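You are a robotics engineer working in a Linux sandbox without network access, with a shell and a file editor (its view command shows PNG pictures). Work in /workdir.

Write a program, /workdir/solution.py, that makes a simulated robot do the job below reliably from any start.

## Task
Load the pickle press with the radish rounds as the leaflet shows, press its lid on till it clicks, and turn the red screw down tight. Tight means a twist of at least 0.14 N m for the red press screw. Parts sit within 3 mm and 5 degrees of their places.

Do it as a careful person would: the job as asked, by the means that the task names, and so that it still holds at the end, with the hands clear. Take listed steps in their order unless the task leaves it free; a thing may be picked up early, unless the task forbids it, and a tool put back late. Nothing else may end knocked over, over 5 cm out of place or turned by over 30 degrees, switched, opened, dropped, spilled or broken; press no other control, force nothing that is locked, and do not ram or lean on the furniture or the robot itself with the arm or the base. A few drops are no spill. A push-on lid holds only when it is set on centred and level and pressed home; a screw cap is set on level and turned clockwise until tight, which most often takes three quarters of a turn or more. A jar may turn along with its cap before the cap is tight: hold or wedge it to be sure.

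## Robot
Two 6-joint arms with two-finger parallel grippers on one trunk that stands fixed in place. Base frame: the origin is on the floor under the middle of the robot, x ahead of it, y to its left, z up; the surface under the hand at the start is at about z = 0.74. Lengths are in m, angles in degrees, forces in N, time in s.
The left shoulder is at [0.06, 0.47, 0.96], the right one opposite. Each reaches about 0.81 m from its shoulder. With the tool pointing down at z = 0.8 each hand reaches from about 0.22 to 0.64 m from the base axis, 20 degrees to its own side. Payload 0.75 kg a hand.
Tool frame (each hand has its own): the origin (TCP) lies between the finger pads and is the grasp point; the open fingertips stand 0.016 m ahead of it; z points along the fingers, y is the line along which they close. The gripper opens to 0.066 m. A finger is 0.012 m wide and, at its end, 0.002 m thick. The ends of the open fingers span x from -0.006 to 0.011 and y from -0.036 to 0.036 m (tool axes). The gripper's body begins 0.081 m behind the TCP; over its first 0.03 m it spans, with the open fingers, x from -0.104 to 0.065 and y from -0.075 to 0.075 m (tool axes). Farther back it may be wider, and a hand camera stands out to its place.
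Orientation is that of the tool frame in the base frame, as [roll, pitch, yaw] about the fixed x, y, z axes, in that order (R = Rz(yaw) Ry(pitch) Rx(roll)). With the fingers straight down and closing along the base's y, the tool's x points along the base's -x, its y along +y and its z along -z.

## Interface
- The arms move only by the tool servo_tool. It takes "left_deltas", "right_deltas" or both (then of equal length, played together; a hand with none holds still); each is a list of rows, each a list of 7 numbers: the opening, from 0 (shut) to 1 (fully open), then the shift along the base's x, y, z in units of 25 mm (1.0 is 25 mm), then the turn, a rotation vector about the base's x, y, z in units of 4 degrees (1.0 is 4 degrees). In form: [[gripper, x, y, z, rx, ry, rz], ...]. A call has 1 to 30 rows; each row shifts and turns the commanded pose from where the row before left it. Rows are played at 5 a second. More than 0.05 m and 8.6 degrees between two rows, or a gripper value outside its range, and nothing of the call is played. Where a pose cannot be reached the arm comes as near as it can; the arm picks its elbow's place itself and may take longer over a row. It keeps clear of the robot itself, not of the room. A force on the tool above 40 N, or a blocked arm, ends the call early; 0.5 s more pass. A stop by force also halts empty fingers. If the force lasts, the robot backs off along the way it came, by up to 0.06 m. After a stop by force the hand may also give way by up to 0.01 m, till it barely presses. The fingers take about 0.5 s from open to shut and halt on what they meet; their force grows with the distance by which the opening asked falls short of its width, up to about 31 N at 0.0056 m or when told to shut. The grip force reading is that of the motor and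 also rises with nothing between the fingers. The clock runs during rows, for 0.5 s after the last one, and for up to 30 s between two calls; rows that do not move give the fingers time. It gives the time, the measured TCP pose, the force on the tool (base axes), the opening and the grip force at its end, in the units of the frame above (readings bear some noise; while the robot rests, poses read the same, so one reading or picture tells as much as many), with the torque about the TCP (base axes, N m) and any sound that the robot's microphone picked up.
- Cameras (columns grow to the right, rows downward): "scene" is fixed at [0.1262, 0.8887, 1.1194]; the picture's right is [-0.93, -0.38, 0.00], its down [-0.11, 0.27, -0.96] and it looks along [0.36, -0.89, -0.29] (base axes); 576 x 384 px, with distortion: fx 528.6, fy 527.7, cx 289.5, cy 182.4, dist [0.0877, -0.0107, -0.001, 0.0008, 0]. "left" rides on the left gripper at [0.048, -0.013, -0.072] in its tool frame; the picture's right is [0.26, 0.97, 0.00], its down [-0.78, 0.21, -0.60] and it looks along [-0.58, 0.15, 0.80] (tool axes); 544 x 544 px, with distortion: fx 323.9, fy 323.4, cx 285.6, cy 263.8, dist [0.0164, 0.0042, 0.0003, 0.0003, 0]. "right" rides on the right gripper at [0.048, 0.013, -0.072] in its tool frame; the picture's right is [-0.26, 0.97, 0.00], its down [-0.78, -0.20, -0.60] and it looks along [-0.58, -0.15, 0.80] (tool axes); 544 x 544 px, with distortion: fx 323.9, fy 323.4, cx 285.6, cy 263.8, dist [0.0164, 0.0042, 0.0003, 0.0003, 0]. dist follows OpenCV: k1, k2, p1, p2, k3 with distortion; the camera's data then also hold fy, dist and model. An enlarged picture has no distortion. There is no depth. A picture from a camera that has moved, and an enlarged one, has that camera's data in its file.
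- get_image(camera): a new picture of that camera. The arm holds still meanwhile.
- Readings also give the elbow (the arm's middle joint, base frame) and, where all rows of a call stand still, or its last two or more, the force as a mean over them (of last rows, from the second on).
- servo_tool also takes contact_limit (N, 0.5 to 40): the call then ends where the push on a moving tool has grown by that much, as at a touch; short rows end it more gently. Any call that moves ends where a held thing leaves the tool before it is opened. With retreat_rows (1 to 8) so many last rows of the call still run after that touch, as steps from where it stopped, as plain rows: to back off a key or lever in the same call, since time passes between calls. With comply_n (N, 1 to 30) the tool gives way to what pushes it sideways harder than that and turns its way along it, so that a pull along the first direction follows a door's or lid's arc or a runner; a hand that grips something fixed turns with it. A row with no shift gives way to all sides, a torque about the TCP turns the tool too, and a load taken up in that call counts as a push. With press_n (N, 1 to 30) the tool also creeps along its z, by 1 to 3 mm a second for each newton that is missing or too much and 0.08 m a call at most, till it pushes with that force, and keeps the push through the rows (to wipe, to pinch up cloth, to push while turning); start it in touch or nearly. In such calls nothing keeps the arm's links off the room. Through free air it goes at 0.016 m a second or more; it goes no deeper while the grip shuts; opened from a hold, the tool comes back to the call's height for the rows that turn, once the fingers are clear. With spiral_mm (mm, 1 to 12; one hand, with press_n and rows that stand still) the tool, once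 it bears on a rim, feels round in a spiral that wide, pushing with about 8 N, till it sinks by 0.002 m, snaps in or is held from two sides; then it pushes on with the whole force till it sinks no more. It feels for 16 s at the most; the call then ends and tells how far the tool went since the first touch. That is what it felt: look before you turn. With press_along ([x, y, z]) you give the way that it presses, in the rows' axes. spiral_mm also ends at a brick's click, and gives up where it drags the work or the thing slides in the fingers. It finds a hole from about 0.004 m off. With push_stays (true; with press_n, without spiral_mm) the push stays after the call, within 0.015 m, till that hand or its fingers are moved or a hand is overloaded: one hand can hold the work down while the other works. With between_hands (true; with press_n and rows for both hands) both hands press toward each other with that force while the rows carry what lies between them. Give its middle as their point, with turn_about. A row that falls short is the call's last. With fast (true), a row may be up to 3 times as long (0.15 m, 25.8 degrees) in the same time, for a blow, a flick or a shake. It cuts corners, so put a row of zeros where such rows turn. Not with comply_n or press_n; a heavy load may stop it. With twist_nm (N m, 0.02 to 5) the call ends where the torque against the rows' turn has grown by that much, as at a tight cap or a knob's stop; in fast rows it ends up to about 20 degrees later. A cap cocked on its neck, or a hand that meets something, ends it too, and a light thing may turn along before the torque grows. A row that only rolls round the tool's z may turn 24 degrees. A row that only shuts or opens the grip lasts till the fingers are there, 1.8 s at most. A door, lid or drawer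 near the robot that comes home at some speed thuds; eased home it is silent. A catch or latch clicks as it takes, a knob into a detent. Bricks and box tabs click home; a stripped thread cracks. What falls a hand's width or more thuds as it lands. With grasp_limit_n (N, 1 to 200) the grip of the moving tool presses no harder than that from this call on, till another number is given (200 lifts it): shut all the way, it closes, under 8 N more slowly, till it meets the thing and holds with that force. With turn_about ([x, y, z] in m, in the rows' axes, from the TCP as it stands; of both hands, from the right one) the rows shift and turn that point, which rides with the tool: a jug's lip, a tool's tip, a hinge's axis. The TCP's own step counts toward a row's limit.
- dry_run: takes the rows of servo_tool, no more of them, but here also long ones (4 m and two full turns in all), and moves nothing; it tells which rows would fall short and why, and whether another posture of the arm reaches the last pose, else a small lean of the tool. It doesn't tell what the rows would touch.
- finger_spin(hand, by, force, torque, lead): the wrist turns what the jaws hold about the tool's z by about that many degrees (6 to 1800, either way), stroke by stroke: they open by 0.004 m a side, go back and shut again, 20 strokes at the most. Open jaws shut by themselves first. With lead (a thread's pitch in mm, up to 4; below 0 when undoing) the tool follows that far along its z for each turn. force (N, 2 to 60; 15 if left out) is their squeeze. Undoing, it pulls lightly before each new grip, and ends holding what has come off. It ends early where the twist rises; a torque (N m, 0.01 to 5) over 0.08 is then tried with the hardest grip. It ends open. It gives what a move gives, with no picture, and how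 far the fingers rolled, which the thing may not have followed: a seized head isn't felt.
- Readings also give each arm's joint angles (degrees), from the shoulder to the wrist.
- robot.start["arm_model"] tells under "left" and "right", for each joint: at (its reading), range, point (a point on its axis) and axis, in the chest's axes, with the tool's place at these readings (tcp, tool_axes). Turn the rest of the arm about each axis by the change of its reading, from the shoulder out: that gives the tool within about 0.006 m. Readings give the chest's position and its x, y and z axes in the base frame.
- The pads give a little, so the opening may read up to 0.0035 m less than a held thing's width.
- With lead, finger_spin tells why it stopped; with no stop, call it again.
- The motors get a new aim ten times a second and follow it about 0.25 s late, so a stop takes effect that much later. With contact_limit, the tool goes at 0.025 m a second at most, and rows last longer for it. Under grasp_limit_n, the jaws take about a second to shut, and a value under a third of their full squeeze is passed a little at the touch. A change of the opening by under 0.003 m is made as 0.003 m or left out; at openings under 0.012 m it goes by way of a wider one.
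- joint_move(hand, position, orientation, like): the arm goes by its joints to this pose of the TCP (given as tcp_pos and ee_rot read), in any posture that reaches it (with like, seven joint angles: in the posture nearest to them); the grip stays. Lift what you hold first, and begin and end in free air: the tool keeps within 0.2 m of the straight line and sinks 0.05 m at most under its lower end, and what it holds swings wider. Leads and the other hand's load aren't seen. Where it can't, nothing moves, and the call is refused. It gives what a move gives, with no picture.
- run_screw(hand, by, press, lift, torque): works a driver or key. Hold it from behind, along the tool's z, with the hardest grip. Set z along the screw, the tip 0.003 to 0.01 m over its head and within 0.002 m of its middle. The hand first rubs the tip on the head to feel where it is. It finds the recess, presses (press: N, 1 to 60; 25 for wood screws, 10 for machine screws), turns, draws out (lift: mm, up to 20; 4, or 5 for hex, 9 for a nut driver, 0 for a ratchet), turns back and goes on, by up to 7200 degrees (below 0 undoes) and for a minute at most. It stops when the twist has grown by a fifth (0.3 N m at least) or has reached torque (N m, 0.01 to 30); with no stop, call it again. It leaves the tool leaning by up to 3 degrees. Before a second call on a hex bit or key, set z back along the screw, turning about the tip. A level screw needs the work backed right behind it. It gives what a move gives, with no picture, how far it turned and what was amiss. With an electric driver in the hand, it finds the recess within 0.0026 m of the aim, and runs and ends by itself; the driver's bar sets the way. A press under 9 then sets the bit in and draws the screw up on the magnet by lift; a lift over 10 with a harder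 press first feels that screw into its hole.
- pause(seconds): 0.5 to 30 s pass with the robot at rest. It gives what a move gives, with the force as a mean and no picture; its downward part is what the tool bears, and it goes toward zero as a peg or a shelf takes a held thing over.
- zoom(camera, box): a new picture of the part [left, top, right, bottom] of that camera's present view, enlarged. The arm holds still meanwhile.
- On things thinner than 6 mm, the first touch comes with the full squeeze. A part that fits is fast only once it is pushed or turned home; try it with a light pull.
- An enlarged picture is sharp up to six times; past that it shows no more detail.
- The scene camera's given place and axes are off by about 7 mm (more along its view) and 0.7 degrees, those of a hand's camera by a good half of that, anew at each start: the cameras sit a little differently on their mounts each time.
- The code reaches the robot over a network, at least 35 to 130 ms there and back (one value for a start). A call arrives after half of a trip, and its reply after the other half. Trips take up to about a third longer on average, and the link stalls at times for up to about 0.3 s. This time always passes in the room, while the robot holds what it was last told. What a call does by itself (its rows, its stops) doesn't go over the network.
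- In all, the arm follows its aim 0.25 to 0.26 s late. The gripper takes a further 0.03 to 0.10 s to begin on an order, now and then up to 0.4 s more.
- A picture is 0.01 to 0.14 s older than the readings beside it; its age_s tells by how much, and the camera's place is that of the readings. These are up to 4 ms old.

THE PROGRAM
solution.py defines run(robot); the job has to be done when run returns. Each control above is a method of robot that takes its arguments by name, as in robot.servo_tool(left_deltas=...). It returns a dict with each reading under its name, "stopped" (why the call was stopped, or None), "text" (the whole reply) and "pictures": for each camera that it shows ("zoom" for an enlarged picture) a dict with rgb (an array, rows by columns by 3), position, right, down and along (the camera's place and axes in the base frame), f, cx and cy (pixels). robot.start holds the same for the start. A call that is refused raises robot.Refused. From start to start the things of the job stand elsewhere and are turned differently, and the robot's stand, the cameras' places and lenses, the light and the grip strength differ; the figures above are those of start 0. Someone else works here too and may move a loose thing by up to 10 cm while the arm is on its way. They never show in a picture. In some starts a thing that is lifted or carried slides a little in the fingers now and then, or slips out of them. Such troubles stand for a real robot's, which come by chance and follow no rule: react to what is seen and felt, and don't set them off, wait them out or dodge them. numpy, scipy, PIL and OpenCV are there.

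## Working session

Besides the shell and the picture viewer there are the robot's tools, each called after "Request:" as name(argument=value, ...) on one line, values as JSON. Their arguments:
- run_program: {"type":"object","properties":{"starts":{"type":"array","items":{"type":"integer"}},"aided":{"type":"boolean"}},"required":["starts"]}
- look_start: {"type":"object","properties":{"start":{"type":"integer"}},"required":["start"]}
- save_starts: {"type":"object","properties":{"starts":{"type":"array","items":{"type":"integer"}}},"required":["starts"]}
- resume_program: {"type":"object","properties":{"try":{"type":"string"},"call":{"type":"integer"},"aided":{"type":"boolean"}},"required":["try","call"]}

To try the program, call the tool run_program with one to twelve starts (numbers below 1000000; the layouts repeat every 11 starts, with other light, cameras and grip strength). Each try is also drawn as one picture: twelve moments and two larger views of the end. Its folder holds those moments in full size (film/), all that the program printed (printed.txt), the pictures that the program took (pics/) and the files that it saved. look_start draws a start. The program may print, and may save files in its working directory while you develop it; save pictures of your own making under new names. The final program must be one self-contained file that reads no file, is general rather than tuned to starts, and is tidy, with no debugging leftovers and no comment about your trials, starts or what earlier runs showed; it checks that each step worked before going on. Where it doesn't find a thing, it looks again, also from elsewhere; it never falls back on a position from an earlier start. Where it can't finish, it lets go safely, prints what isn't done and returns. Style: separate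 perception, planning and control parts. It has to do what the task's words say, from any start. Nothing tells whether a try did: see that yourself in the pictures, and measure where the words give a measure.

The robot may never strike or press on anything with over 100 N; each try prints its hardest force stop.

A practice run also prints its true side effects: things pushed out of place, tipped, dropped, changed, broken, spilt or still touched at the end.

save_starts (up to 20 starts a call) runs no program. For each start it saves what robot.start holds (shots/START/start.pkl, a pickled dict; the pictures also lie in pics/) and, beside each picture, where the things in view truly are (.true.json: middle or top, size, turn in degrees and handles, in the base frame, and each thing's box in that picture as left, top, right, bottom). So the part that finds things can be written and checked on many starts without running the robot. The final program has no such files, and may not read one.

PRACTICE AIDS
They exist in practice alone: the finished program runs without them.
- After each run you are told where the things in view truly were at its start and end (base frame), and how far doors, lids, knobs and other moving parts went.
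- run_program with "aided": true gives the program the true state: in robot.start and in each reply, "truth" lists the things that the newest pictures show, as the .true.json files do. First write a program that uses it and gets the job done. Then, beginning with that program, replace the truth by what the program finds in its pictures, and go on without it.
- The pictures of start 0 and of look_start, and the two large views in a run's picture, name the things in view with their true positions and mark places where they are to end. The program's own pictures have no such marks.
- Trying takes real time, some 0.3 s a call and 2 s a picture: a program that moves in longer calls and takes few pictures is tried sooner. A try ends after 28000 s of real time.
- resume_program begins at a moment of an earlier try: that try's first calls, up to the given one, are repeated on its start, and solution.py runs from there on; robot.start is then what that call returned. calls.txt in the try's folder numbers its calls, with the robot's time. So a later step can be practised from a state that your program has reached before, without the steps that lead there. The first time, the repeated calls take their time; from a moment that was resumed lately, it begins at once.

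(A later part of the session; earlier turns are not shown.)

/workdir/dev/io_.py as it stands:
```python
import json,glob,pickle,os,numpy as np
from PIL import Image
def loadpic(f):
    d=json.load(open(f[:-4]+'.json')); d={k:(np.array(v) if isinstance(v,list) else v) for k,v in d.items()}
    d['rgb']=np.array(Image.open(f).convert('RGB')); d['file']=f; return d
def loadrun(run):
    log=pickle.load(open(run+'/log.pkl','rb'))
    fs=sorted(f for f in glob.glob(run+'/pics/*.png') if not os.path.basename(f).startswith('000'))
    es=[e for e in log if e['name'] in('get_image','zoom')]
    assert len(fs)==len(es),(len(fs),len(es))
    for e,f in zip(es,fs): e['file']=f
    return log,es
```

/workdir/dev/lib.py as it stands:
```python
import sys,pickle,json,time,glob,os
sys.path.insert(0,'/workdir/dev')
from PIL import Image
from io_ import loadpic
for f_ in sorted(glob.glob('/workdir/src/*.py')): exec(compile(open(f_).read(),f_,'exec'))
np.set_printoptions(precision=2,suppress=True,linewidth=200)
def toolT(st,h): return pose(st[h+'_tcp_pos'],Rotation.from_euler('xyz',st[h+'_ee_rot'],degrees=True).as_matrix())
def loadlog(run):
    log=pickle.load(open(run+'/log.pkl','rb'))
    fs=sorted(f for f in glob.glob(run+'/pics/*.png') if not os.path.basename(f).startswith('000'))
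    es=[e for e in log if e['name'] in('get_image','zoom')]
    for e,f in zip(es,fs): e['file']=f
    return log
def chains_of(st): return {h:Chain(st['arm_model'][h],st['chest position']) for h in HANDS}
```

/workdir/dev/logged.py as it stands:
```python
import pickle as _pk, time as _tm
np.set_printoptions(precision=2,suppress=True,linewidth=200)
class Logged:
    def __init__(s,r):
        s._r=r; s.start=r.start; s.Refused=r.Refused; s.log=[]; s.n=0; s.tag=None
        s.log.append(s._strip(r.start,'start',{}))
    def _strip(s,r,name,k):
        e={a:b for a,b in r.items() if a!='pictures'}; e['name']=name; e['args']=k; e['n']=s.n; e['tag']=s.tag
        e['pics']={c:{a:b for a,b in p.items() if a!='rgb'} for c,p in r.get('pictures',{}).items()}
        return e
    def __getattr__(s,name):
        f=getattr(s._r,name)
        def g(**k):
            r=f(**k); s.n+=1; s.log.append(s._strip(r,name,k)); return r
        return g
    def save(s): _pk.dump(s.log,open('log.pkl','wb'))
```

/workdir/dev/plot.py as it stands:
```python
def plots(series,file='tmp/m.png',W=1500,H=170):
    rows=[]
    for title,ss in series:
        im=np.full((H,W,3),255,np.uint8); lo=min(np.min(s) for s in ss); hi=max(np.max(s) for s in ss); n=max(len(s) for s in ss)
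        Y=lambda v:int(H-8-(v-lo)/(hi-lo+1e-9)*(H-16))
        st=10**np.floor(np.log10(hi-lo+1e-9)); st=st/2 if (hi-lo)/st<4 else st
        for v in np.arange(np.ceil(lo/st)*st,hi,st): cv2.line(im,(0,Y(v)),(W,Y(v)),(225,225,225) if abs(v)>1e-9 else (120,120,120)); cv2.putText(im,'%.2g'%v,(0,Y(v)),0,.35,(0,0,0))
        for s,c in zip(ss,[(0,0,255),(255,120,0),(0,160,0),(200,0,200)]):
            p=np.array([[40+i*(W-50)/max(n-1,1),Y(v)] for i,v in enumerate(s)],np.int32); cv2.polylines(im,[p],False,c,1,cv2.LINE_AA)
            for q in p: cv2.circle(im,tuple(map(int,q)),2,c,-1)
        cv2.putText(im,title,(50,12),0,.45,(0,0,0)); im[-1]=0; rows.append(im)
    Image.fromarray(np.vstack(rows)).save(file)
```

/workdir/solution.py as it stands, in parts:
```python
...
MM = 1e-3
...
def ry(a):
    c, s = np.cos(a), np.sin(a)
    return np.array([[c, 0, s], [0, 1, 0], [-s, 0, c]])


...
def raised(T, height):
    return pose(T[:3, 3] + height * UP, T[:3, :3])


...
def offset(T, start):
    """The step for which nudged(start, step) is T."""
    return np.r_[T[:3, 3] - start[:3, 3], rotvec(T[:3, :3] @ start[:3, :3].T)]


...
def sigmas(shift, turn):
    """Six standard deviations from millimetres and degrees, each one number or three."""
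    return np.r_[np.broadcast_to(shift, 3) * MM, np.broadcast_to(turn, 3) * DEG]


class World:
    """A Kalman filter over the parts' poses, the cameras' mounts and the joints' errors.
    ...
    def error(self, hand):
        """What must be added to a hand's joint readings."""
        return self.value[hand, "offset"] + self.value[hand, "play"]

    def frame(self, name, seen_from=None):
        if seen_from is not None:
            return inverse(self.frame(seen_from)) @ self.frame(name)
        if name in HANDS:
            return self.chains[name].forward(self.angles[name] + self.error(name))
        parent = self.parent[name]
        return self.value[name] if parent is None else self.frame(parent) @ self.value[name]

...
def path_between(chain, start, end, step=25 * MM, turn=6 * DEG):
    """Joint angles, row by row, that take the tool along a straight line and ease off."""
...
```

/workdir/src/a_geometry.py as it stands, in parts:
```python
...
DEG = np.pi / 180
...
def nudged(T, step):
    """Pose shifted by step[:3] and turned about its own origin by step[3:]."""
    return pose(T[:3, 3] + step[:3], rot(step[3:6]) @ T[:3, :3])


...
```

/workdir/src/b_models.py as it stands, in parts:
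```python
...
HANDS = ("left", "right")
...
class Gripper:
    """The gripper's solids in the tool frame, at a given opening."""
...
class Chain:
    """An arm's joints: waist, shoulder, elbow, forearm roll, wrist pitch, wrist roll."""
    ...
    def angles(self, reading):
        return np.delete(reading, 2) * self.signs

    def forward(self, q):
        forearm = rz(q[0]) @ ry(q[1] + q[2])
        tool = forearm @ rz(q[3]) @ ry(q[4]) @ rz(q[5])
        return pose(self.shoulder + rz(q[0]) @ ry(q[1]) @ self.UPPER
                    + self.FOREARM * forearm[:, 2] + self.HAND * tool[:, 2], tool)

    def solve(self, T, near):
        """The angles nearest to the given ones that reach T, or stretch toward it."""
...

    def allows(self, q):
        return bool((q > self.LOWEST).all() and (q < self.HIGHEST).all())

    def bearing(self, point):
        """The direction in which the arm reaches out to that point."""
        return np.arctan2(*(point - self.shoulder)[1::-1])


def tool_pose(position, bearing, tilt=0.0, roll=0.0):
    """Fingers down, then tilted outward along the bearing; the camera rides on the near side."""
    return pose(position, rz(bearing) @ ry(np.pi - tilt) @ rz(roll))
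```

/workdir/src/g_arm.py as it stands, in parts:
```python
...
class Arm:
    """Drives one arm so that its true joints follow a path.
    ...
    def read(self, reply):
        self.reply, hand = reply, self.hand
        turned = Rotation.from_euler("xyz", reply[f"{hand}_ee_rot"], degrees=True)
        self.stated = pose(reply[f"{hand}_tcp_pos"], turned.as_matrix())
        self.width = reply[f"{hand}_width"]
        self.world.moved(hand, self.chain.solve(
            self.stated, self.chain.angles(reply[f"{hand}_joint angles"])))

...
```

Request:
run_program(starts=[0])

```text
start 0: the program ran to its end; ended at 136 s after 120 calls; force stops 0; side effects: none; picture: runs/007_start0/film.png
truly, at the start (base frame, m): pickle press tub middle [0.442, 0.082, 0.773], turned -90.0 degrees; drain rack middle [0.31, 0.095, 0.753], turned -88.0 degrees; pressure plate middle [0.314, 0.222, 0.751], turned -88.0 degrees; radish round middle [0.35, -0.068, 0.755], turned -105.0 degrees; radish round middle [0.576, 0.023, 0.751], turned 79.0 degrees; radish round middle [0.408, -0.05, 0.759], turned -90.0 degrees; radish round middle [0.58, -0.048, 0.751], turned 79.0 degrees; pickle press lid middle [0.455, 0.261, 0.757], turned -86.0 degrees; red press screw middle [0.598, 0.239, 0.761], turned 84.0 degrees; steel tea infuser middle [0.283, -0.13, 0.762], turned -90.0 degrees; tea ball middle [0.353, -0.13, 0.751], turned -90.0 degrees; radish dish middle [0.395, -0.025, 0.744], turned -90.0 degrees; blue guest cup middle [0.423, -0.13, 0.773], turned -90.0 degrees; wooden saucer middle [0.523, -0.13, 0.746], turned -90.0 degrees; screw holder middle [0.565, 0.17, 0.755], turned -90.0 degrees; pink napkin middle [0.367, -0.33, 0.746], its own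 corners [[0.253, -0.239, 0.744], [0.266, -0.483, 0.753], [0.369, -0.256, 0.745], [0.502, -0.224, 0.744]], 66% lying open
truly, at the end (base frame, m): pickle press tub middle [0.442, 0.082, 0.773], turned -90.0 degrees; drain rack middle [0.31, 0.095, 0.753], turned -88.0 degrees; pressure plate middle [0.314, 0.222, 0.751], turned -88.0 degrees; radish round middle [0.35, -0.068, 0.755], turned -105.0 degrees; radish round middle [0.576, 0.023, 0.751], turned 79.0 degrees; radish round middle [0.408, -0.05, 0.759], turned -90.0 degrees; radish round middle [0.58, -0.048, 0.751], turned 79.0 degrees; pickle press lid middle [0.455, 0.261, 0.757], turned -86.0 degrees; red press screw middle [0.598, 0.239, 0.761], turned 84.0 degrees; radish dish middle [0.395, -0.025, 0.744], turned -90.0 degrees; blue guest cup middle [0.423, -0.13, 0.773], turned -90.0 degrees; tea ball middle [0.353, -0.13, 0.751], turned -90.0 degrees; wooden saucer middle [0.523, -0.13, 0.746], turned -90.0 degrees; steel tea infuser middle [0.283, -0.13, 0.762], turned -90.0 degrees; blue cup lid middle [0.62, -0.16, 0.755], turned -90.0 degrees; screw holder middle [0.565, 0.17, 0.755], turned -90.0 degrees
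```

```bash
cd /workdir && cat > tmp/a.py <<'E'
exec(open('dev/lib.py').read()); exec(open('dev/plot.py').read())
log=loadlog('runs/007_start0'); ch=chains_of(log[0]); DD=[]
for c,h in enumerate(HANDS):
    T=toolT(log[0],h); D=[]
    for e in log[1:]:
        if h+'_deltas' not in e['args']: continue
        for r in e['args'][h+'_deltas']: T=nudged(T,np.array(r[1:])*Arm.ROW)
        q=ch[h].solve(toolT(e,h),ch[h].angles(e[h+'_joint angles'])); D.append(np.r_[q,ch[h].solve(T,q),ch[h].angles(e[h+'_joint angles'])]/DEG)
    DD.append(np.array(D))
S=[]
for j in range(6):
    E=[D[:,6+j]-D[:,j] for D in DD]
    S.append((f'{j}: cmd-q blue left, orange right',[e-(e[:80].max()+e[:80].min())/2 for e in E]))
plots(S)
print(DD[0][81:87,:6].std(0),DD[0][81:87,12:].std(0))
E
python3 tmp/a.py
```

```text
[0.03 0.02 0.04 0.06 0.03 0.02] [0.   0.   0.07 0.   0.   0.  ]
```

View /workdir/tmp/m.png

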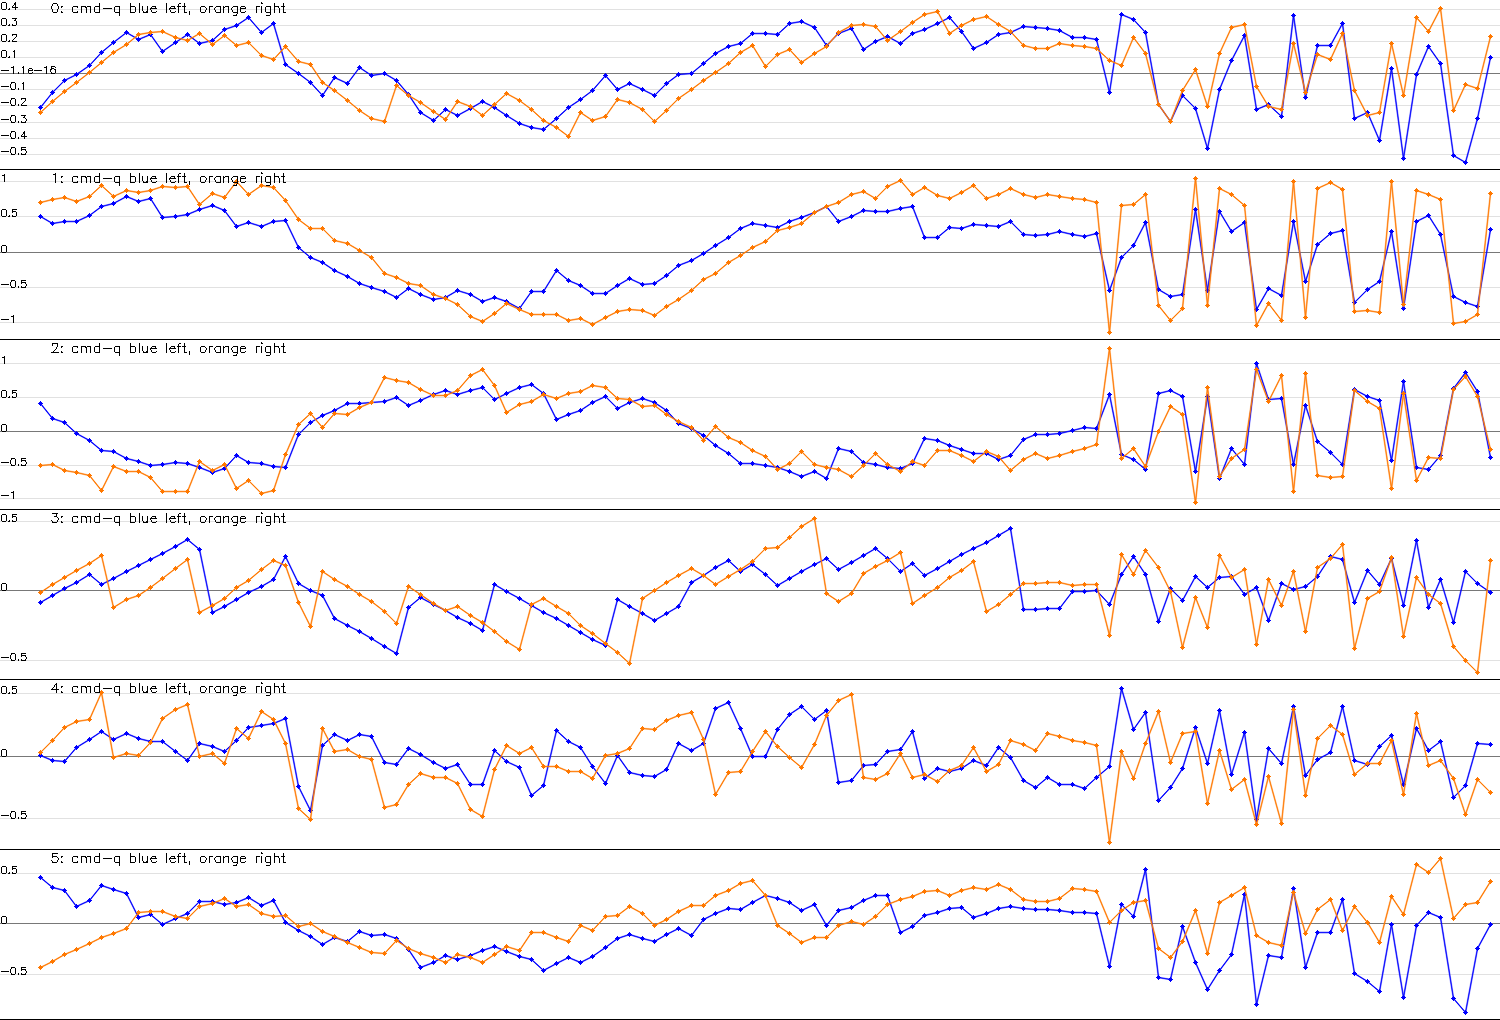

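```bash
cd /workdir
python3 - <<'E'
s=open('/workdir/src/b_models.py').read()
s=s.replace('''    def allows(self, q):''','''    def slopes(self, q):
        """The tool's step for a step of each joint."""
        here = self.forward(q)
        return np.stack([offset(self.forward(q + step), here) / 1e-6
                         for step in 1e-6 * np.eye(6)], 1)

    def reach(self, q):
        """How far the wrist stands out from the shoulder."""
        return (ry(q[1]) @ self.UPPER)[0] + self.FOREARM * np.sin(q[1] + q[2])

    def allows(self, q):''')
open('/workdir/src/b_models.py','w').write(s)
E
cat > src/g_arm.py <<'E'
# ----------------------------------------------------------------------------
# Control, part 1: an arm with soft joints
# ----------------------------------------------------------------------------
class Arm:
    """Drives one arm so that its true joints follow a path.

    Friction holds a joint until the command leads it by a dead band, and then
    lets it go with a small jump. So the command is kept ahead by that band, fine
    corrections use as few joints as may be, and the last millimetres down are
    made by the shoulder alone, with the other joints held by their friction.
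    """
    ROW = np.array([25 * MM] * 3 + [4 * DEG] * 3)
    JUMP = np.array([0.07, 0.12, 0.18, 0.14, 0.14, 0.18]) * DEG
    SHOULDER = np.eye(6)[1]

    def __init__(self, robot, world, hand):
        self.robot, self.world, self.hand = robot, world, hand
        self.chain = world.chains[hand]
        self.bands = np.array([0.25, 0.8, 0.55, 0.17, 0.2, 0.3]) * DEG
        self.read(robot.start)
        self.opening = self.width
        self.lose_command()

    def read(self, reply):
        self.reply, hand = reply, self.hand
        turned = Rotation.from_euler("xyz", reply[f"{hand}_ee_rot"], degrees=True)
        self.stated = pose(reply[f"{hand}_tcp_pos"], turned.as_matrix())
        self.width = reply[f"{hand}_width"]
        self.world.moved(hand, self.chain.solve(
            self.stated, self.chain.angles(reply[f"{hand}_joint angles"])))

    @property
    def readings(self):
        return self.world.angles[self.hand]

    @property
    def angles(self):
        """The joints' true angles, as far as they are known."""
        return self.readings + self.world.error(self.hand)

    @property
    def pose(self):
        return self.world.frame(self.hand)

    def command_for(self, q, ways):
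        """The command that rests the readings at q after the joints went those ways (-1 to 1)."""
        load = self.chain.reach(q) / 0.5
        return (q - 1.45 * DEG * load * self.SHOULDER
                + ways * self.bands * np.where(self.SHOULDER, load, 1))

    def lose_command(self):
        """The robot has set its own command; guess it, and learn it anew from the next moves."""
        self.ways, self.lessons = np.zeros(6), np.zeros(6)
        self.command = self.command_for(self.readings, self.ways)

    def learn(self, start):
        """Joints that have moved in free air show where the command is, and how wide their band."""
        moved = (self.readings - start) * np.sign(self.ways) > 0.3 * DEG
        surplus = (self.command - self.command_for(self.readings, np.sign(self.ways))) * moved
        self.bands += (0.08 * np.clip(surplus, -0.4 * DEG, 0.4 * DEG) * np.sign(self.ways)
                       * (self.lessons > 2))
        self.lessons += moved
        self.command = self.command - surplus / np.clip(self.lessons, 1, 4)

    def row_to(self, command):
        step = offset(self.chain.forward(command), self.chain.forward(self.command))
        self.command = command
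        return [min(self.opening / Gripper.OPEN, 1.0), *(step / self.ROW).tolist()]

    def still(self, count):
        return [self.row_to(self.command)] * count

    def ramp(self, command, count):
        return [self.row_to(c) for c in np.linspace(self.command, command, count + 1)[1:]]

    def play(self, rows, **options):
        """Play rows; tell why the robot stopped short, if it did."""
        for first in range(0, len(rows), 30):
            self.read(self.robot.servo_tool(
                **{f"{self.hand}_deltas": rows[first:first + 30]}, **options))
            short = [key for key in self.reply if "out of reach" in key]
            if self.reply["stopped"] or short:
                self.lose_command()
                return self.reply["stopped"] or short[0]
        return None

    def follow(self, path, free=True, **options):
        """Follow a path of true joint angles."""
        rows, start = [], self.readings
        turned = start.copy()
        for q in np.array(path) - self.world.error(self.hand):
            going = np.abs(q - turned) > 0.12 * DEG
            self.ways = np.where(going, np.sign(q - turned), self.ways)
            turned = np.where(going, q, turned)
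            rows.append(self.row_to(self.command_for(q, self.ways)))
        stopped = self.play(rows + self.still(1), **options)
        if free and not stopped:
            self.learn(start)
        return stopped

    def line_up(self, T, height, tolerance):
        """Hover so that lowering the shoulder by about that height ends at T.

        A turn counts as the shift of a point 5 cm out. Tells what miss is left.
        """
        weights = np.array([1, 1, 1, 0.05, 0.05, 0.05])
        subsets = [list(s) for count in (1, 2, 3, 4, 5)
                   for s in itertools.combinations((0, 2, 3, 4, 5), count)]
        urge = np.zeros(6)
        for attempt in range(16):
            slopes = self.chain.slopes(self.angles) * weights[:, None]
            whole = offset(T, self.pose) * weights
            lowered = np.eye(6) - np.outer(slopes[:, 1] / slopes[2, 1], np.eye(6)[2])
            miss, sideways = lowered @ whole, lowered @ slopes
            left = np.linalg.norm(miss)
            if left < tolerance * max(1, attempt / 8) and abs(whole[2] + height) < 2 * MM:
                break
            step = np.zeros(6)
            if left >= tolerance:
                def cost(joints):
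                    turn = np.linalg.lstsq(sideways[:, joints], miss, rcond=None)[0]
                    return (np.sum((sideways[:, joints] @ turn - miss) ** 2)
                            + 0.7 * np.sum((sideways * self.JUMP)[:, joints] ** 2))
                joints = min(subsets, key=cost)
                step[joints] = np.linalg.lstsq(sideways[:, joints], miss, rcond=None)[0]
            rise = whole[2] + height - slopes[2] @ step
            if abs(rise) > 1.5 * MM:
                step[1] = rise / slopes[2, 1]
            start, self.ways = self.readings, np.sign(step)
            urge *= urge * step > 0
            if self.play(self.ramp(self.command_for(start + step + urge, self.ways), 2)
                         + self.still(1)):
                break
            self.learn(start)
            stuck = (self.readings - start) * self.ways < 0.06 * DEG
            urge = (urge + 0.7 * self.JUMP * self.ways) * stuck
        return left

    def lower(self, depth, **options):
        """Go down by the shoulder alone."""
        step = self.SHOULDER * -depth / self.chain.slopes(self.angles)[2, 1]
        self.ways = np.sign(step)
        rows = self.ramp(self.command_for(self.readings, 0.8 * self.ways), 1)
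        rows += self.ramp(self.command_for(self.readings + step, self.ways),
                          1 + int(abs(depth) / (4 * MM)))
        return self.play(rows + self.still(1), **options)
E
cat > dev/e5.py <<'E'
def run(robot):
    robot=Logged(robot); out=open('out.txt','w')
    def P(*a): print(*a,file=out,flush=True)
    chains={h:Chain(robot.start['arm_model'][h],robot.start['chest position']) for h in HANDS}
    w=World(chains); arms={h:Arm(robot,w,h) for h in HANDS}; rng=np.random.default_rng(0)
    def go(h,T):
        a=arms[h]; q=a.chain.solve(T,a.angles); assert a.chain.allows(q),q/DEG
        a.follow(path_between(a.chain,a.angles,q)); return offset(a.pose,T)/sigmas(1,1)
    try:
        for h,s in(('right',-1),('left',1)): go(h,tool_pose([0.26,s*0.40,1.0],0))
        for h,s in(('right',-1),('left',1)):
            a=arms[h]
            for k in range(10):
                p=np.array([rng.uniform(.3,.45),s*rng.uniform(.05,.2),0.84]); T=tool_pose(p,a.chain.bearing(p)+rng.uniform(-1,1),rng.uniform(0,15)*DEG,rng.uniform(-1,1))
                go(h,raised(T,.05)); e=go(h,raised(T,.005)); n=robot.n
                l=a.line_up(T,.005,.6*MM); n=robot.n-n; q=a.readings
                a.lower(a.pose[2,3]-T[2,3]); P(h,'go',e.round(1),'n',n,'left %.2f'%(l/MM),'end',(offset(a.pose,T)/sigmas(1,1)).round(1),((a.readings-q)/DEG).round(1))
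            P(a.bands/DEG); go(h,tool_pose([0.26,s*0.40,1.0],0))
    finally: robot.save()
E
cat src/*.py dev/logged.py dev/e5.py > solution.py
```

```text
(no output)
```

Request:
run_program(starts=[103])

```text
start 103: the program ran to its end; ended at 299 s after 189 calls; force stops 0; side effects: none; picture: runs/008_start103/film.png
truly, at the start (base frame, m): pickle press tub middle [0.453, -0.055, 0.773], turned -90.0 degrees; drain rack middle [0.314, -0.051, 0.753], turned -95.0 degrees; pressure plate middle [0.401, 0.082, 0.751], turned -4.0 degrees; radish round middle [0.281, -0.158, 0.759], turned -94.0 degrees; radish round middle [0.35, -0.162, 0.759], turned -94.0 degrees; radish round middle [0.465, -0.19, 0.759], turned -97.0 degrees; radish round middle [0.613, -0.119, 0.751], turned 125.0 degrees; pickle press lid middle [0.593, 0.125, 0.757], turned 176.0 degrees; red press screw middle [0.622, -0.21, 0.761], turned -108.0 degrees; blue guest cup middle [0.423, -0.28, 0.773], turned -90.0 degrees; tea ball middle [0.353, -0.28, 0.751], turned -90.0 degrees; steel tea infuser middle [0.283, -0.28, 0.762], turned -90.0 degrees; screw holder middle [0.565, 0.02, 0.755], turned -90.0 degrees; wooden saucer middle [0.523, -0.28, 0.746], turned -90.0 degrees; radish dish middle [0.384, -0.164, 0.744], turned -94.0 degrees; pink napkin middle [0.367, -0.48, 0.746], its own corners [[0.253, -0.389, 0.744], [0.266, -0.633, 0.753], [0.369, -0.406, 0.745], [0.502, -0.374, 0.744]], 66% lying open
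truly, at the end (base frame, m): pickle press tub middle [0.453, -0.055, 0.773], turned -90.0 degrees; drain rack middle [0.314, -0.051, 0.753], turned -95.0 degrees; pressure plate middle [0.401, 0.082, 0.751], turned -4.0 degrees; radish round middle [0.281, -0.158, 0.759], turned -94.0 degrees; radish round middle [0.35, -0.162, 0.759], turned -94.0 degrees; radish round middle [0.465, -0.19, 0.759], turned -97.0 degrees; pickle press lid middle [0.593, 0.125, 0.757], turned 176.0 degrees; red press screw middle [0.622, -0.21, 0.761], turned -108.0 degrees; steel tea infuser middle [0.283, -0.28, 0.762], turned -90.0 degrees; pink napkin middle [0.367, -0.48, 0.746], its own corners [[0.253, -0.389, 0.744], [0.266, -0.633, 0.753], [0.369, -0.406, 0.745], [0.502, -0.374, 0.744]], 66% lying open; tea ball middle [0.353, -0.28, 0.751], turned -90.0 degrees; blue guest cup middle [0.423, -0.28, 0.773], turned -90.0 degrees; radish dish middle [0.384, -0.164, 0.744], turned -94.0 degrees; wooden saucer middle [0.523, -0.28, 0.746], turned -90.0 degrees; blue cup lid middle [0.62, -0.31, 0.755], turned -90.0 degrees
```

```bash
cd /workdir && cat runs/008_start103/out.txt
```

```text
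right go [-0.5 -0.9  0.2  0.   0.1 -0.6] n 1 left 0.27 end [ 0.2  0.5  1.1  0.2 -0.  -0. ] [ 0.   0.4 -0.  -0.  -0.1  0. ]
right go [-1.1  0.3 -0.7 -0.2  0.6  0.1] n 13 left 0.76 end [-0.2  1.3  1.9  0.1  0.5 -0.1] [ 0.   0.4 -0.1  0.2  0.  -0.1]
right go [ 0.3 -1.1  0.8  0.1  0.1  0.2] n 10 left 0.70 end [-0.6 -0.4 -1.2 -0.1  0.9  0.1] [ 0.   0.8 -0.2 -0.   0.3  0. ]
right go [ 0.7 -0.7  0.1  0.2  0.1 -0. ] n 10 left 0.62 end [-0.6  0.2  0.7  0.1  0.7  0. ] [ 0.1  0.8 -0.1  0.1  0.2  0.1]
right go [ 1.  -1.4  0.7  0.   0.2 -0.3] n 2 left 0.57 end [1.1 0.  0.1 0.1 0.  0.1] [-0.   0.8  0.  -0.1 -0.2  0. ]
right go [-0.1 -0.7  0.3  0.2  0.3  0.1] n 4 left 0.53 end [-1.  -0.3 -0.8  0.1  0.8 -0. ] [-0.   0.9  0.1  0.2  0.1 -0.2]
right go [ 0.3 -0.1  0.6 -0.3  0.  -0.1] n 11 left 0.76 end [ 1.7  0.5  2.1 -0.3 -0.3 -0.1] [ 0.   0.6 -0.1 -0.2 -0.1  0. ]
right go [ 0.1 -2.1 -0.  -0.1  0.3 -0.1] n 2 left 0.53 end [-1.  -0.8 -0.9 -0.   0.8  0. ] [-0.   0.8 -0.1  0.1  0.3 -0. ]
right go [ 0.8 -0.8  0.2  0.1 -0.1 -0.4] n 6 left 0.40 end [-0.5 -0.1 -0.5  0.   0.5 -0.1] [-0.   0.7 -0.   0.1  0.1 -0.1]
right go [ 0.4 -0.1  0.  -0.1 -0.  -0. ] n 13 left 0.23 end [-0.3  0.3 -1.6 -0.1  0.2 -0.1] [-0.   0.6  0.2  0.1 -0.2  0.1]
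[ 0.26  0.78  0.5  -0.05  0.1   0.19]
left go [ 0.2 -1.2  1.  -0.1 -0.   0.6] n 7 left 0.50 end [-0.4  0.4 -0.5  0.5  0.4  0. ] [ 0.   0.6  0.2 -0.1 -0.   0. ]
left go [-0.3 -0.1  0.9 -0.1 -0.1  0.1] n 4 left 0.55 end [-0.6 -0.2  0.8  0.1  0.2  0.1] [-0.   0.6  0.  -0.1 -0.  -0.1]
left go [ 0.7 -0.2 -0.7  0.4  0.3 -0.1] n 2 left 0.46 end [-1.  -0.3 -0.5 -0.2  0.4  0. ] [ 0.   0.6 -0.1 -0.2  0.2  0. ]
left go [ 1.1 -0.6  1.5  0.4 -0.1  0.4] n 3 left 0.54 end [-0.1  1.4 -1.5  1.1  0.2  0.1] [ 0.   0.9 -0.2  0.1  0.4 -0.1]
left go [-1.6 -0.9 -0.1  0.   0.6 -0.2] n 12 left 0.84 end [ 0.  -1.6  1.2  0.   0.3 -0.3] [-0.   0.6  0.  -0.2 -0.2  0.2]
left go [ 0.4  0.3 -1.5  0.4 -0.1 -0.1] n 3 left 0.45 end [ 1.  -0.5  0.3  0.3 -0.1  0.2] [ 0.   0.5 -0.   0.2 -0.2 -0.1]
left go [-0.1  0.3  0.4 -0.   0.1 -0.3] n 1 left 0.32 end [ 0.  -0.6  0.5 -0.1  0.3 -0.1] [ 0.   0.6 -0.  -0.2 -0.1  0.1]
left go [ 0.1 -0.4 -0.6 -0.3  0.2 -0.1] n 1 left 0.48 end [-0.1 -0.3  0.2 -0.1  0.4  0.1] [ 0.   0.5 -0.1 -0.   0.1  0. ]
left go [-0.7 -0.3  0.1  0.4  0.7 -0.3] n 3 left 0.58 end [-1.3  0.9  0.   0.7  1.  -0.3] [ 0.   0.6 -0.1  0.1  0.6 -0. ]
left go [-0.7 -0.9 -0.8  0.1  0.2 -0. ] n 15 left 0.67 end [ 1.3 -0.6  0.4  0.  -0.5 -0.2] [ 0.   0.3 -0.   0.2 -0.1 -0. ]
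[ 0.28  0.64  0.63 -0.01  0.21  0.24]
```

```bash
cd /workdir && cat > tmp/a.py <<'E'
exec(open('dev/lib.py').read()); exec(open('dev/plot.py').read())
log=loadlog('runs/007_start0'); ch=chains_of(log[0]); S=[]
for c,h in enumerate(HANDS):
    T=toolT(log[0],h); D=[];E=[]
    for e in log[1:]:
        if h+'_deltas' not in e['args']: continue
        for r in e['args'][h+'_deltas']: T=nudged(T,np.array(r[1:])*Arm.ROW)
        D.append(ch[h].angles(e[h+'_joint angles'])/DEG); E.append(offset(T,toolT(e,h))/sigmas(1,1))
    d=np.round(np.diff(np.array(D),axis=0)*10).astype(int)[:86]
    for j in range(6): print(h[0],j,''.join('%2d'%v if v else ' .' for v in d[:,j]))
    S.append(np.array(E))
plots([(n,[s[:,j]-s[:,j].mean() for s in S]) for j,n in enumerate(['x','y','z','rx','ry','rz'])])
E
python3 tmp/a.py
```

```text
l 0  . . . . . . . 1 1 1 . . 2 . . 1 . 1 . 3 . . .-1 .-2 .-1 . . . .-1 .-1-2 . . . . .-2-1-1-1-1 .-1 . .-1 1-1 1 . . . . 1 . . . 1 2 . 1 1 . 1 1 . 1 . . 1 2 . . 1 . . . . . . .
l 1  3 . 1 1 . . . 1 1 4 . 1 . 1 2 3 . 2 . 1 3 . . . . . .-1 .-2-1 .-1-2 . .-2 . .-4-1-3 .-1 .-1-2-2 .-1 . . . . . . . . 1 1 . . 1 . 3 . 1 . 2 . 1 5 2 . . 1 . 2 . 2 1 . . . . .
l 2  . . . . . . . .-1-1-1-1-1 .-1-3-1 .-1 .-4-1 . . . 1 . 2 1 2 . . . 2 . . 3 . 1 1 1 5 1 . . . 3 . . 2 . 1 1 . . . .-1-1 . .-1-1 .-6 . .-1 .-1-2-5-1 .-1 . .-1-1-3-1 . .-1 .-1
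l 3  . . . . 1 . . . . 1 . . . 6-1 . . . . . 1 . . 1 . . . . .-4-1 . . . . .-4 . . . . .-1 . . .-4 . . . . . . . . . 1 . 1 2 . . . . 1 . . . 1 2 . 1 . . . . . . . 6 . . . . . .
l 4  2 . . . . 1 . . 1 1 1 1 . . 1 . . . .-1 6 1-6-1 .-1 . . .-1 . . . . 1 .-4 . . 1 .-6 2 . . .-2 . . . .-1 . .-2 . 3 3 .-2-1 1 1 . 6 . . . . . . 4 . . . 1 . . . 3 . . . . . .
l 5  2 1 1 . . 1 . 3 1 1 . . 1 . 1 . 1 1 . 2 . . . . .-2 . . . . .-1-2 .-1-2 . . . . .-1 . .-2-1-1-2 . . . . . . . . . . . . 1 1 1 2 . . 1 . 1 3 . 1 . . . 2 . . 1 . . . . . . .
r 0  . . . . . . . . . 1 1 1 . 1 . 1 1 1 1 . . . . . . . . .-3 . . . .-2 . .-2-1 . . . . .-2 .-1-2 . . . . . . . . . . . 2 . . 1 . . . . 1 . 2 . . . . 3 . . . 1 1 2 . . . . . .
r 1  . 1 2 . . 2 . 2 1 . 1 1 3 . 1 . 2 . 1 3 2 . . . . . . . . .-1 . . . . .-3-2 . .-2-1 .-1 .-2-2-1-1-1 . . . . . . . .-1 . 1 . . . . . . 2 . . 3 . 2 1 . . 4 . 1 1 1 . . . . .
r 2 -1 .-1 .-1-4 . .-1 . .-1-4-1-1 .-1 .-1-6-4 . 2 . . . . . . 2 1 3 . . . 1 4 4 . . 1 2 . . . 2 3 . 3 1 . . 1-1-2 . . . .-1-1-2 . .-1 .-2-2 .-1-2 .-3-2 . .-3 . .-2-1 .-1 . . .
r 3  . . . .-1 4 . . . . 1 . 3 . . . . . . 1 3 .-4 . . . . . .-3 . . . . . . . . .-4 . . . . . . . .-5-1 . . . . 2 . . . . . . . . 6 . . . . . . 4 . . . . . 3 . . . . . . . . .
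r 4 -1 . . . . 5 .-1 . . .-1 4 2 . . . . . 2 5 .-7 . 1 . . 1 .-3 . . . . . .-5-2 . . .-1 . . .-2-1 .-3-1 . . . 3 5 .-1 .-2 3 1 1 .-2-2 . 7 1 .-1 2 . 1 1 .-1 2 . . . . . . . . .
r 5  . . . . . . . . . 1 1 . 1 . . 1 . 1 1 1 . . . . . . . .-3 . . . .-2 . .-1-1 .-3-1 . .-2 .-1-1-1 . . . . . . . . . . 2 5 . 1 . 1 . . . . . . . . . 1 1 . 1 . . 2 . . . . . .
```

View /workdir/tmp/m.png

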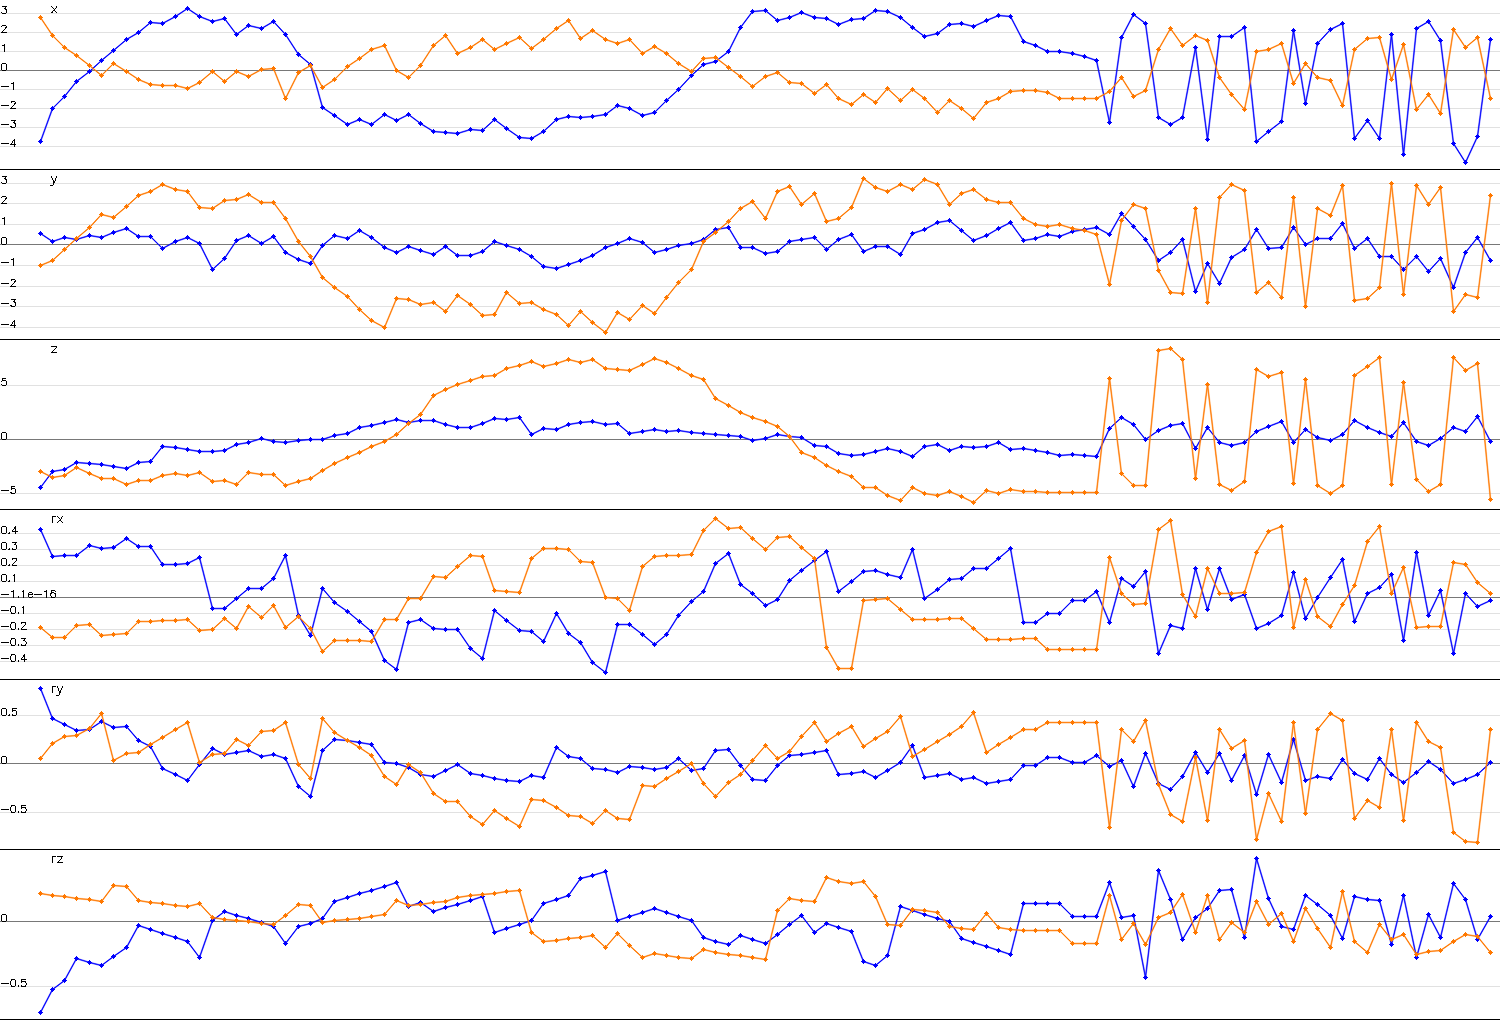

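```bash
cd /workdir && cat > dev/e4.py <<'E'
def run(robot):
    robot=Logged(robot); out=open('out.txt','w')
    def P(*a): print(*a,file=out,flush=True)
    chains={h:Chain(robot.start['arm_model'][h],robot.start['chest position']) for h in HANDS}
    w=World(chains); arms={h:Arm(robot,w,h) for h in HANDS}
    def go(h,T):
        a=arms[h]; q=a.chain.solve(T,a.angles); a.follow(path_between(a.chain,a.angles,q))
    try:
        go('right',tool_pose([0.44,-0.06,0.88],45*DEG,10*DEG)); go('left',tool_pose([0.33,0.28,0.88],-35*DEG))
        v=np.array([.6,1,-1,.5,.5,0])*0.1*DEG; a=arms['right']
        for mode in('roll1','roll3','roll8','same','jm'):
            D=[]; robot.tag=mode
            for i in range(36):
                c=a.command+v*(1 if i<24 else -1)
                if mode=='jm':
                    T=a.chain.forward(c); a.command=c
                    a.read(robot.joint_move(hand='right',position=T[:3,3].tolist(),orientation=Rotation.from_matrix(T[:3,:3]).as_euler('xyz',degrees=True).tolist()))
                    if i==0: P(a.reply['text'][:300], a.reply['time'])
                elif mode=='same': a.play([a.row_to(c+np.eye(6)[5]*3*DEG*(-1)**i)]); 
                else: a.play([a.row_to(c+np.eye(6)[5]*int(mode[4:])*DEG),a.row_to(c)])
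                if mode=='same': c_=a.command; a.command=c; a.play([[1,*(offset(a.chain.forward(c),a.chain.forward(c_))/a.ROW).tolist()]])
                D.append(np.r_[a.chain.angles(a.reply['right_joint angles']),c-a.readings]/DEG)
            D=np.array(D); d=np.round(np.diff(D[:,:6],axis=0)*10).astype(int); P(mode,a.reply['time'])
            for j in range(6): P(j,''.join('%2d'%x if x else ' .' for x in d[:,j]),'lead',D[16:24,6+j].mean().round(2),D[16:24,6+j].std().round(2),D[-3:,6+j].mean().round(2))
    finally: robot.save()
E
cat src/*.py dev/logged.py dev/e4.py > solution.py
```

```text
(no output)
```

Request:
run_program(starts=[0])

```text
start 0: the program ran to its end; ended at 197 s after 218 calls; force stops 0; side effects: none; picture: runs/009_start0/film.png
truly, at the start (base frame, m): pickle press tub middle [0.442, 0.082, 0.773], turned -90.0 degrees; drain rack middle [0.31, 0.095, 0.753], turned -88.0 degrees; pressure plate middle [0.314, 0.222, 0.751], turned -88.0 degrees; radish round middle [0.35, -0.068, 0.755], turned -105.0 degrees; radish round middle [0.576, 0.023, 0.751], turned 79.0 degrees; radish round middle [0.408, -0.05, 0.759], turned -90.0 degrees; radish round middle [0.58, -0.048, 0.751], turned 79.0 degrees; pickle press lid middle [0.455, 0.261, 0.757], turned -86.0 degrees; red press screw middle [0.598, 0.239, 0.761], turned 84.0 degrees; steel tea infuser middle [0.283, -0.13, 0.762], turned -90.0 degrees; tea ball middle [0.353, -0.13, 0.751], turned -90.0 degrees; radish dish middle [0.395, -0.025, 0.744], turned -90.0 degrees; blue guest cup middle [0.423, -0.13, 0.773], turned -90.0 degrees; wooden saucer middle [0.523, -0.13, 0.746], turned -90.0 degrees; screw holder middle [0.565, 0.17, 0.755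], turned -90.0 degrees; pink napkin middle [0.367, -0.33, 0.746], its own corners [[0.253, -0.239, 0.744], [0.266, -0.483, 0.753], [0.369, -0.256, 0.745], [0.502, -0.224, 0.744]], 66% lying open
truly, at the end (base frame, m): pickle press tub middle [0.442, 0.082, 0.773], turned -90.0 degrees; drain rack middle [0.31, 0.095, 0.753], turned -88.0 degrees; pressure plate middle [0.314, 0.222, 0.751], turned -88.0 degrees; radish round middle [0.35, -0.068, 0.755], turned -105.0 degrees; radish round middle [0.576, 0.023, 0.751], turned 79.0 degrees; radish round middle [0.408, -0.05, 0.759], turned -90.0 degrees; radish round middle [0.58, -0.048, 0.751], turned 79.0 degrees; pickle press lid middle [0.455, 0.261, 0.757], turned -86.0 degrees; red press screw middle [0.598, 0.239, 0.761], turned 84.0 degrees; radish dish middle [0.395, -0.025, 0.744], turned -90.0 degrees; blue guest cup middle [0.423, -0.13, 0.773], turned -90.0 degrees; tea ball middle [0.353, -0.13, 0.751], turned -90.0 degrees; steel tea infuser middle [0.283, -0.13, 0.762], turned -90.0 degrees; wooden saucer middle [0.523, -0.13, 0.746], turned -90.0 degrees; screw holder middle [0.565, 0.17, 0.755], turned -90.0 degrees; blue cup lid middle [0.62, -0.16, 0.755], turned -90.0 degrees
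```

```bash
cd /workdir && cat runs/009_start0/out.txt
```

```text
roll1 40.9
0  . . . . . . . 1 . 1 . 1 . . . 2 1 . 1 . . 2 . . . . . . .-1 . .-1 .-1 lead 0.28 0.04 -0.18
1  . . 4 . 4 . . . 2 . . . . 4 . 2 1 1 3 . . . 2 . . . . 1-1 . . . . . . lead -0.92 0.08 -1.99
2  . 1-3 .-4 1-1 .-2 . . . .-3 .-4 .-1-3-1 . .-2 . . 2 1 . . . . 4 . 2 . lead 0.33 0.1 0.66
3  . . 1 2 1-3 2-1 4 .-1 . . 1 2-1 2 1-1 1 2-2 3-3 . 1 . .-1-3 2-1 .-1-3 lead -0.23 0.1 -0.22
4  .-1 8-3 .-1 4-3 8-3-5 . . 8-1 2-2 . 1 4-3-1 4 1-3 1-2-1 . . .-5 5-6 . lead -0.62 0.21 -0.53
5  1 1-1 1-3 5 . .-1-1 1 . . .-1 2-2-2 2 .-2 1 . . .-1 .-1 .-1 . 1 1 .-1 lead 0.05 0.15 0.2
roll3 76.2
0  . . . . . . . 1 . 1 1 . . 2 . 1 . 1 1 1 . . 2 . . . . .-1 .-2-1 . . . lead 0.27 0.03 -0.03
1  . . .-1 . . . . 1 . . . 1 2 2 . 1 2 . . 1 1 1 1 . . . . . . . .-1 . . lead -0.84 0.1 -1.96
2  .-2 . . .-4 . . . . .-2-2-2-1-2 .-2 . . .-1-2 . . . 1 . 1 1 2 1-1 . 1 lead 0.29 0.17 0.85
3  . 2 . 1-2 1 . . . 2 . 1 . 1 .-1 1 . 1 1 . 1 . 1-1 . .-1-1 . . .-2 1-1 lead -0.09 0.03 -0.28
4 -3 5 .-1-1-1 2 . 4-2-1 4 . 1 . . 2 2-3-2 3 . 2-2-1 1-4 2-1-1 1-1 4-2-1 lead -0.67 0.19 -0.92
5  .-4 .-1 1 2-2 2-2 1 2 .-3 2 . 3-2-2 2 .-1 1 1-1 .-1-2 1 1-2 2-3 3-1-2 lead 0.03 0.1 0.26
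roll8 112.2
0 -1 . . . . 1 . 1 1 . 2 . 1 . . 2 1 . . 1 . 1 . . . . . . . . . .-1-1-1 lead 0.26 0.04 -0.14
1  . . . . . . . . . 1 . . . 2 4 . . . 1 . . 2 1 1 . . . . . . . . . . . lead -0.79 0.11 -1.84
2 -1-1 . . . . .-2-3-1 . . . .-6 . . .-1 . . . .-1-1-1 . . 1 1 . 1 2 3 2 lead 0.32 0.23 0.56
3  1 . 1 1 . . 1 . 1 1 . . 1 . 1-1 . 3 .-1 2 . . 1 1-2-2 1-2 .-1 1 .-2 . lead -0.21 0.07 -0.3
4  4 .-2-2-1 4 . . 3 2-5 2 . . 6-1 1-3-2 1-2 4 3-3 4-5 . 2-2-1 .-1-2 .-3 lead -0.61 0.27 -0.38
5 -3 3-2-1 4-1-3 2-1 . 2 3-2-2-2 5 .-5 3 1-1-1 3-4-2 6 1-4 3-2 1-2 1 . . lead 0.06 0.14 0.11
same 169.1
0  . . . . . 1 1 1 . . . 1 . 1 . 1 . . 1 1 1 . 1 . . . . . . . .-1 .-1 . lead 0.37 0.05 -0.13
1  . . . . . . . . 2 . . . . 1 3 . 1 1 2 1 1 . . 2 1 . . . .-1 . . . .-1 lead -0.81 0.08 -1.95
2  . 2 .-1-1-1-4-1-4-1 1 . . .-5 . .-1-1-2-1 1-1-3-1 . 1 1 . 1 2 6 . 1 . lead 0.18 0.14 0.44
3  . 3 .-1-1 2 1 . . 2 . 1 . 1 . . 1 1 1-2 2 . 1 .-1 .-1 1-1-2 . .-1 .-1 lead -0.27 0.05 -0.3
4  1-4 4 .-2 1 5-2 4-1-2 1-1 . 3 . 1 2 1-3 1 . 1 4-4 1-2 .-2 1 .-5 1-1 4 lead -0.53 0.09 -0.47
5 -8 5-7 9-5 6-9 7-4 3-8 9-9 7-7 9-10 7-6 9-5 5-7 8-10 7-7 6-712-7 5-8 7-9 lead 0.66 0.37 0.85
time: 169.9
left_tcp_pos: [0.3266, 0.2807, 0.8755]
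left_ee_rot: [180.0, -0.8, 144.6]
left_force: [0.2, -0.3, 0.3]
left_wrist_torque: [0.0, -0.02, 0.03]
left_width: 0.066
left_grip_force: 0.0
left_joint angles: [35.3, 5.5, 0.0, 120.8, 0.0, 54.5, -0.1]
left_elbow: [0.132, 0.419, 1.2529]
right_tcp_pos: 169.9
jm 196.8
0  . . . . . . . 1 1 . 1 1 1 . . 1 1 . . 1 . 2 . . . . . . . .-1 . .-1-1 lead 0.26 0.02 -0.18
1  . .-1 . . . . . . . . . 2 . . 1 . . 1 2 . 2 . . . . . 1 . . .-1 1 . . lead -0.37 0.09 -1.46
2  . 2 1 . . . . .-1 . . .-7 .-1 . . . .-1 .-1 . . .-1 . . . . . . . . . lead -1.28 0.19 -0.27
3  . .-1 1 . . . . 1 . . . 3 . . . . . 3 . . . . . . . . . . . .-5 2 1 . lead 0.18 0.06 -0.11
4 -1-1-1 2 1-1 . . 2 . .-1 8 .-1 .-2 . . 1-1 . . . . . . 1 1 . 1-3 1 1 . lead 0.32 0.2 -0.18
5  1 1 1 . . . 1 . . . . . . 1 . 1 . .-2 . . . . . . . . . .-1-2 4-1-1-1 lead -0.07 0.06 0.13
```

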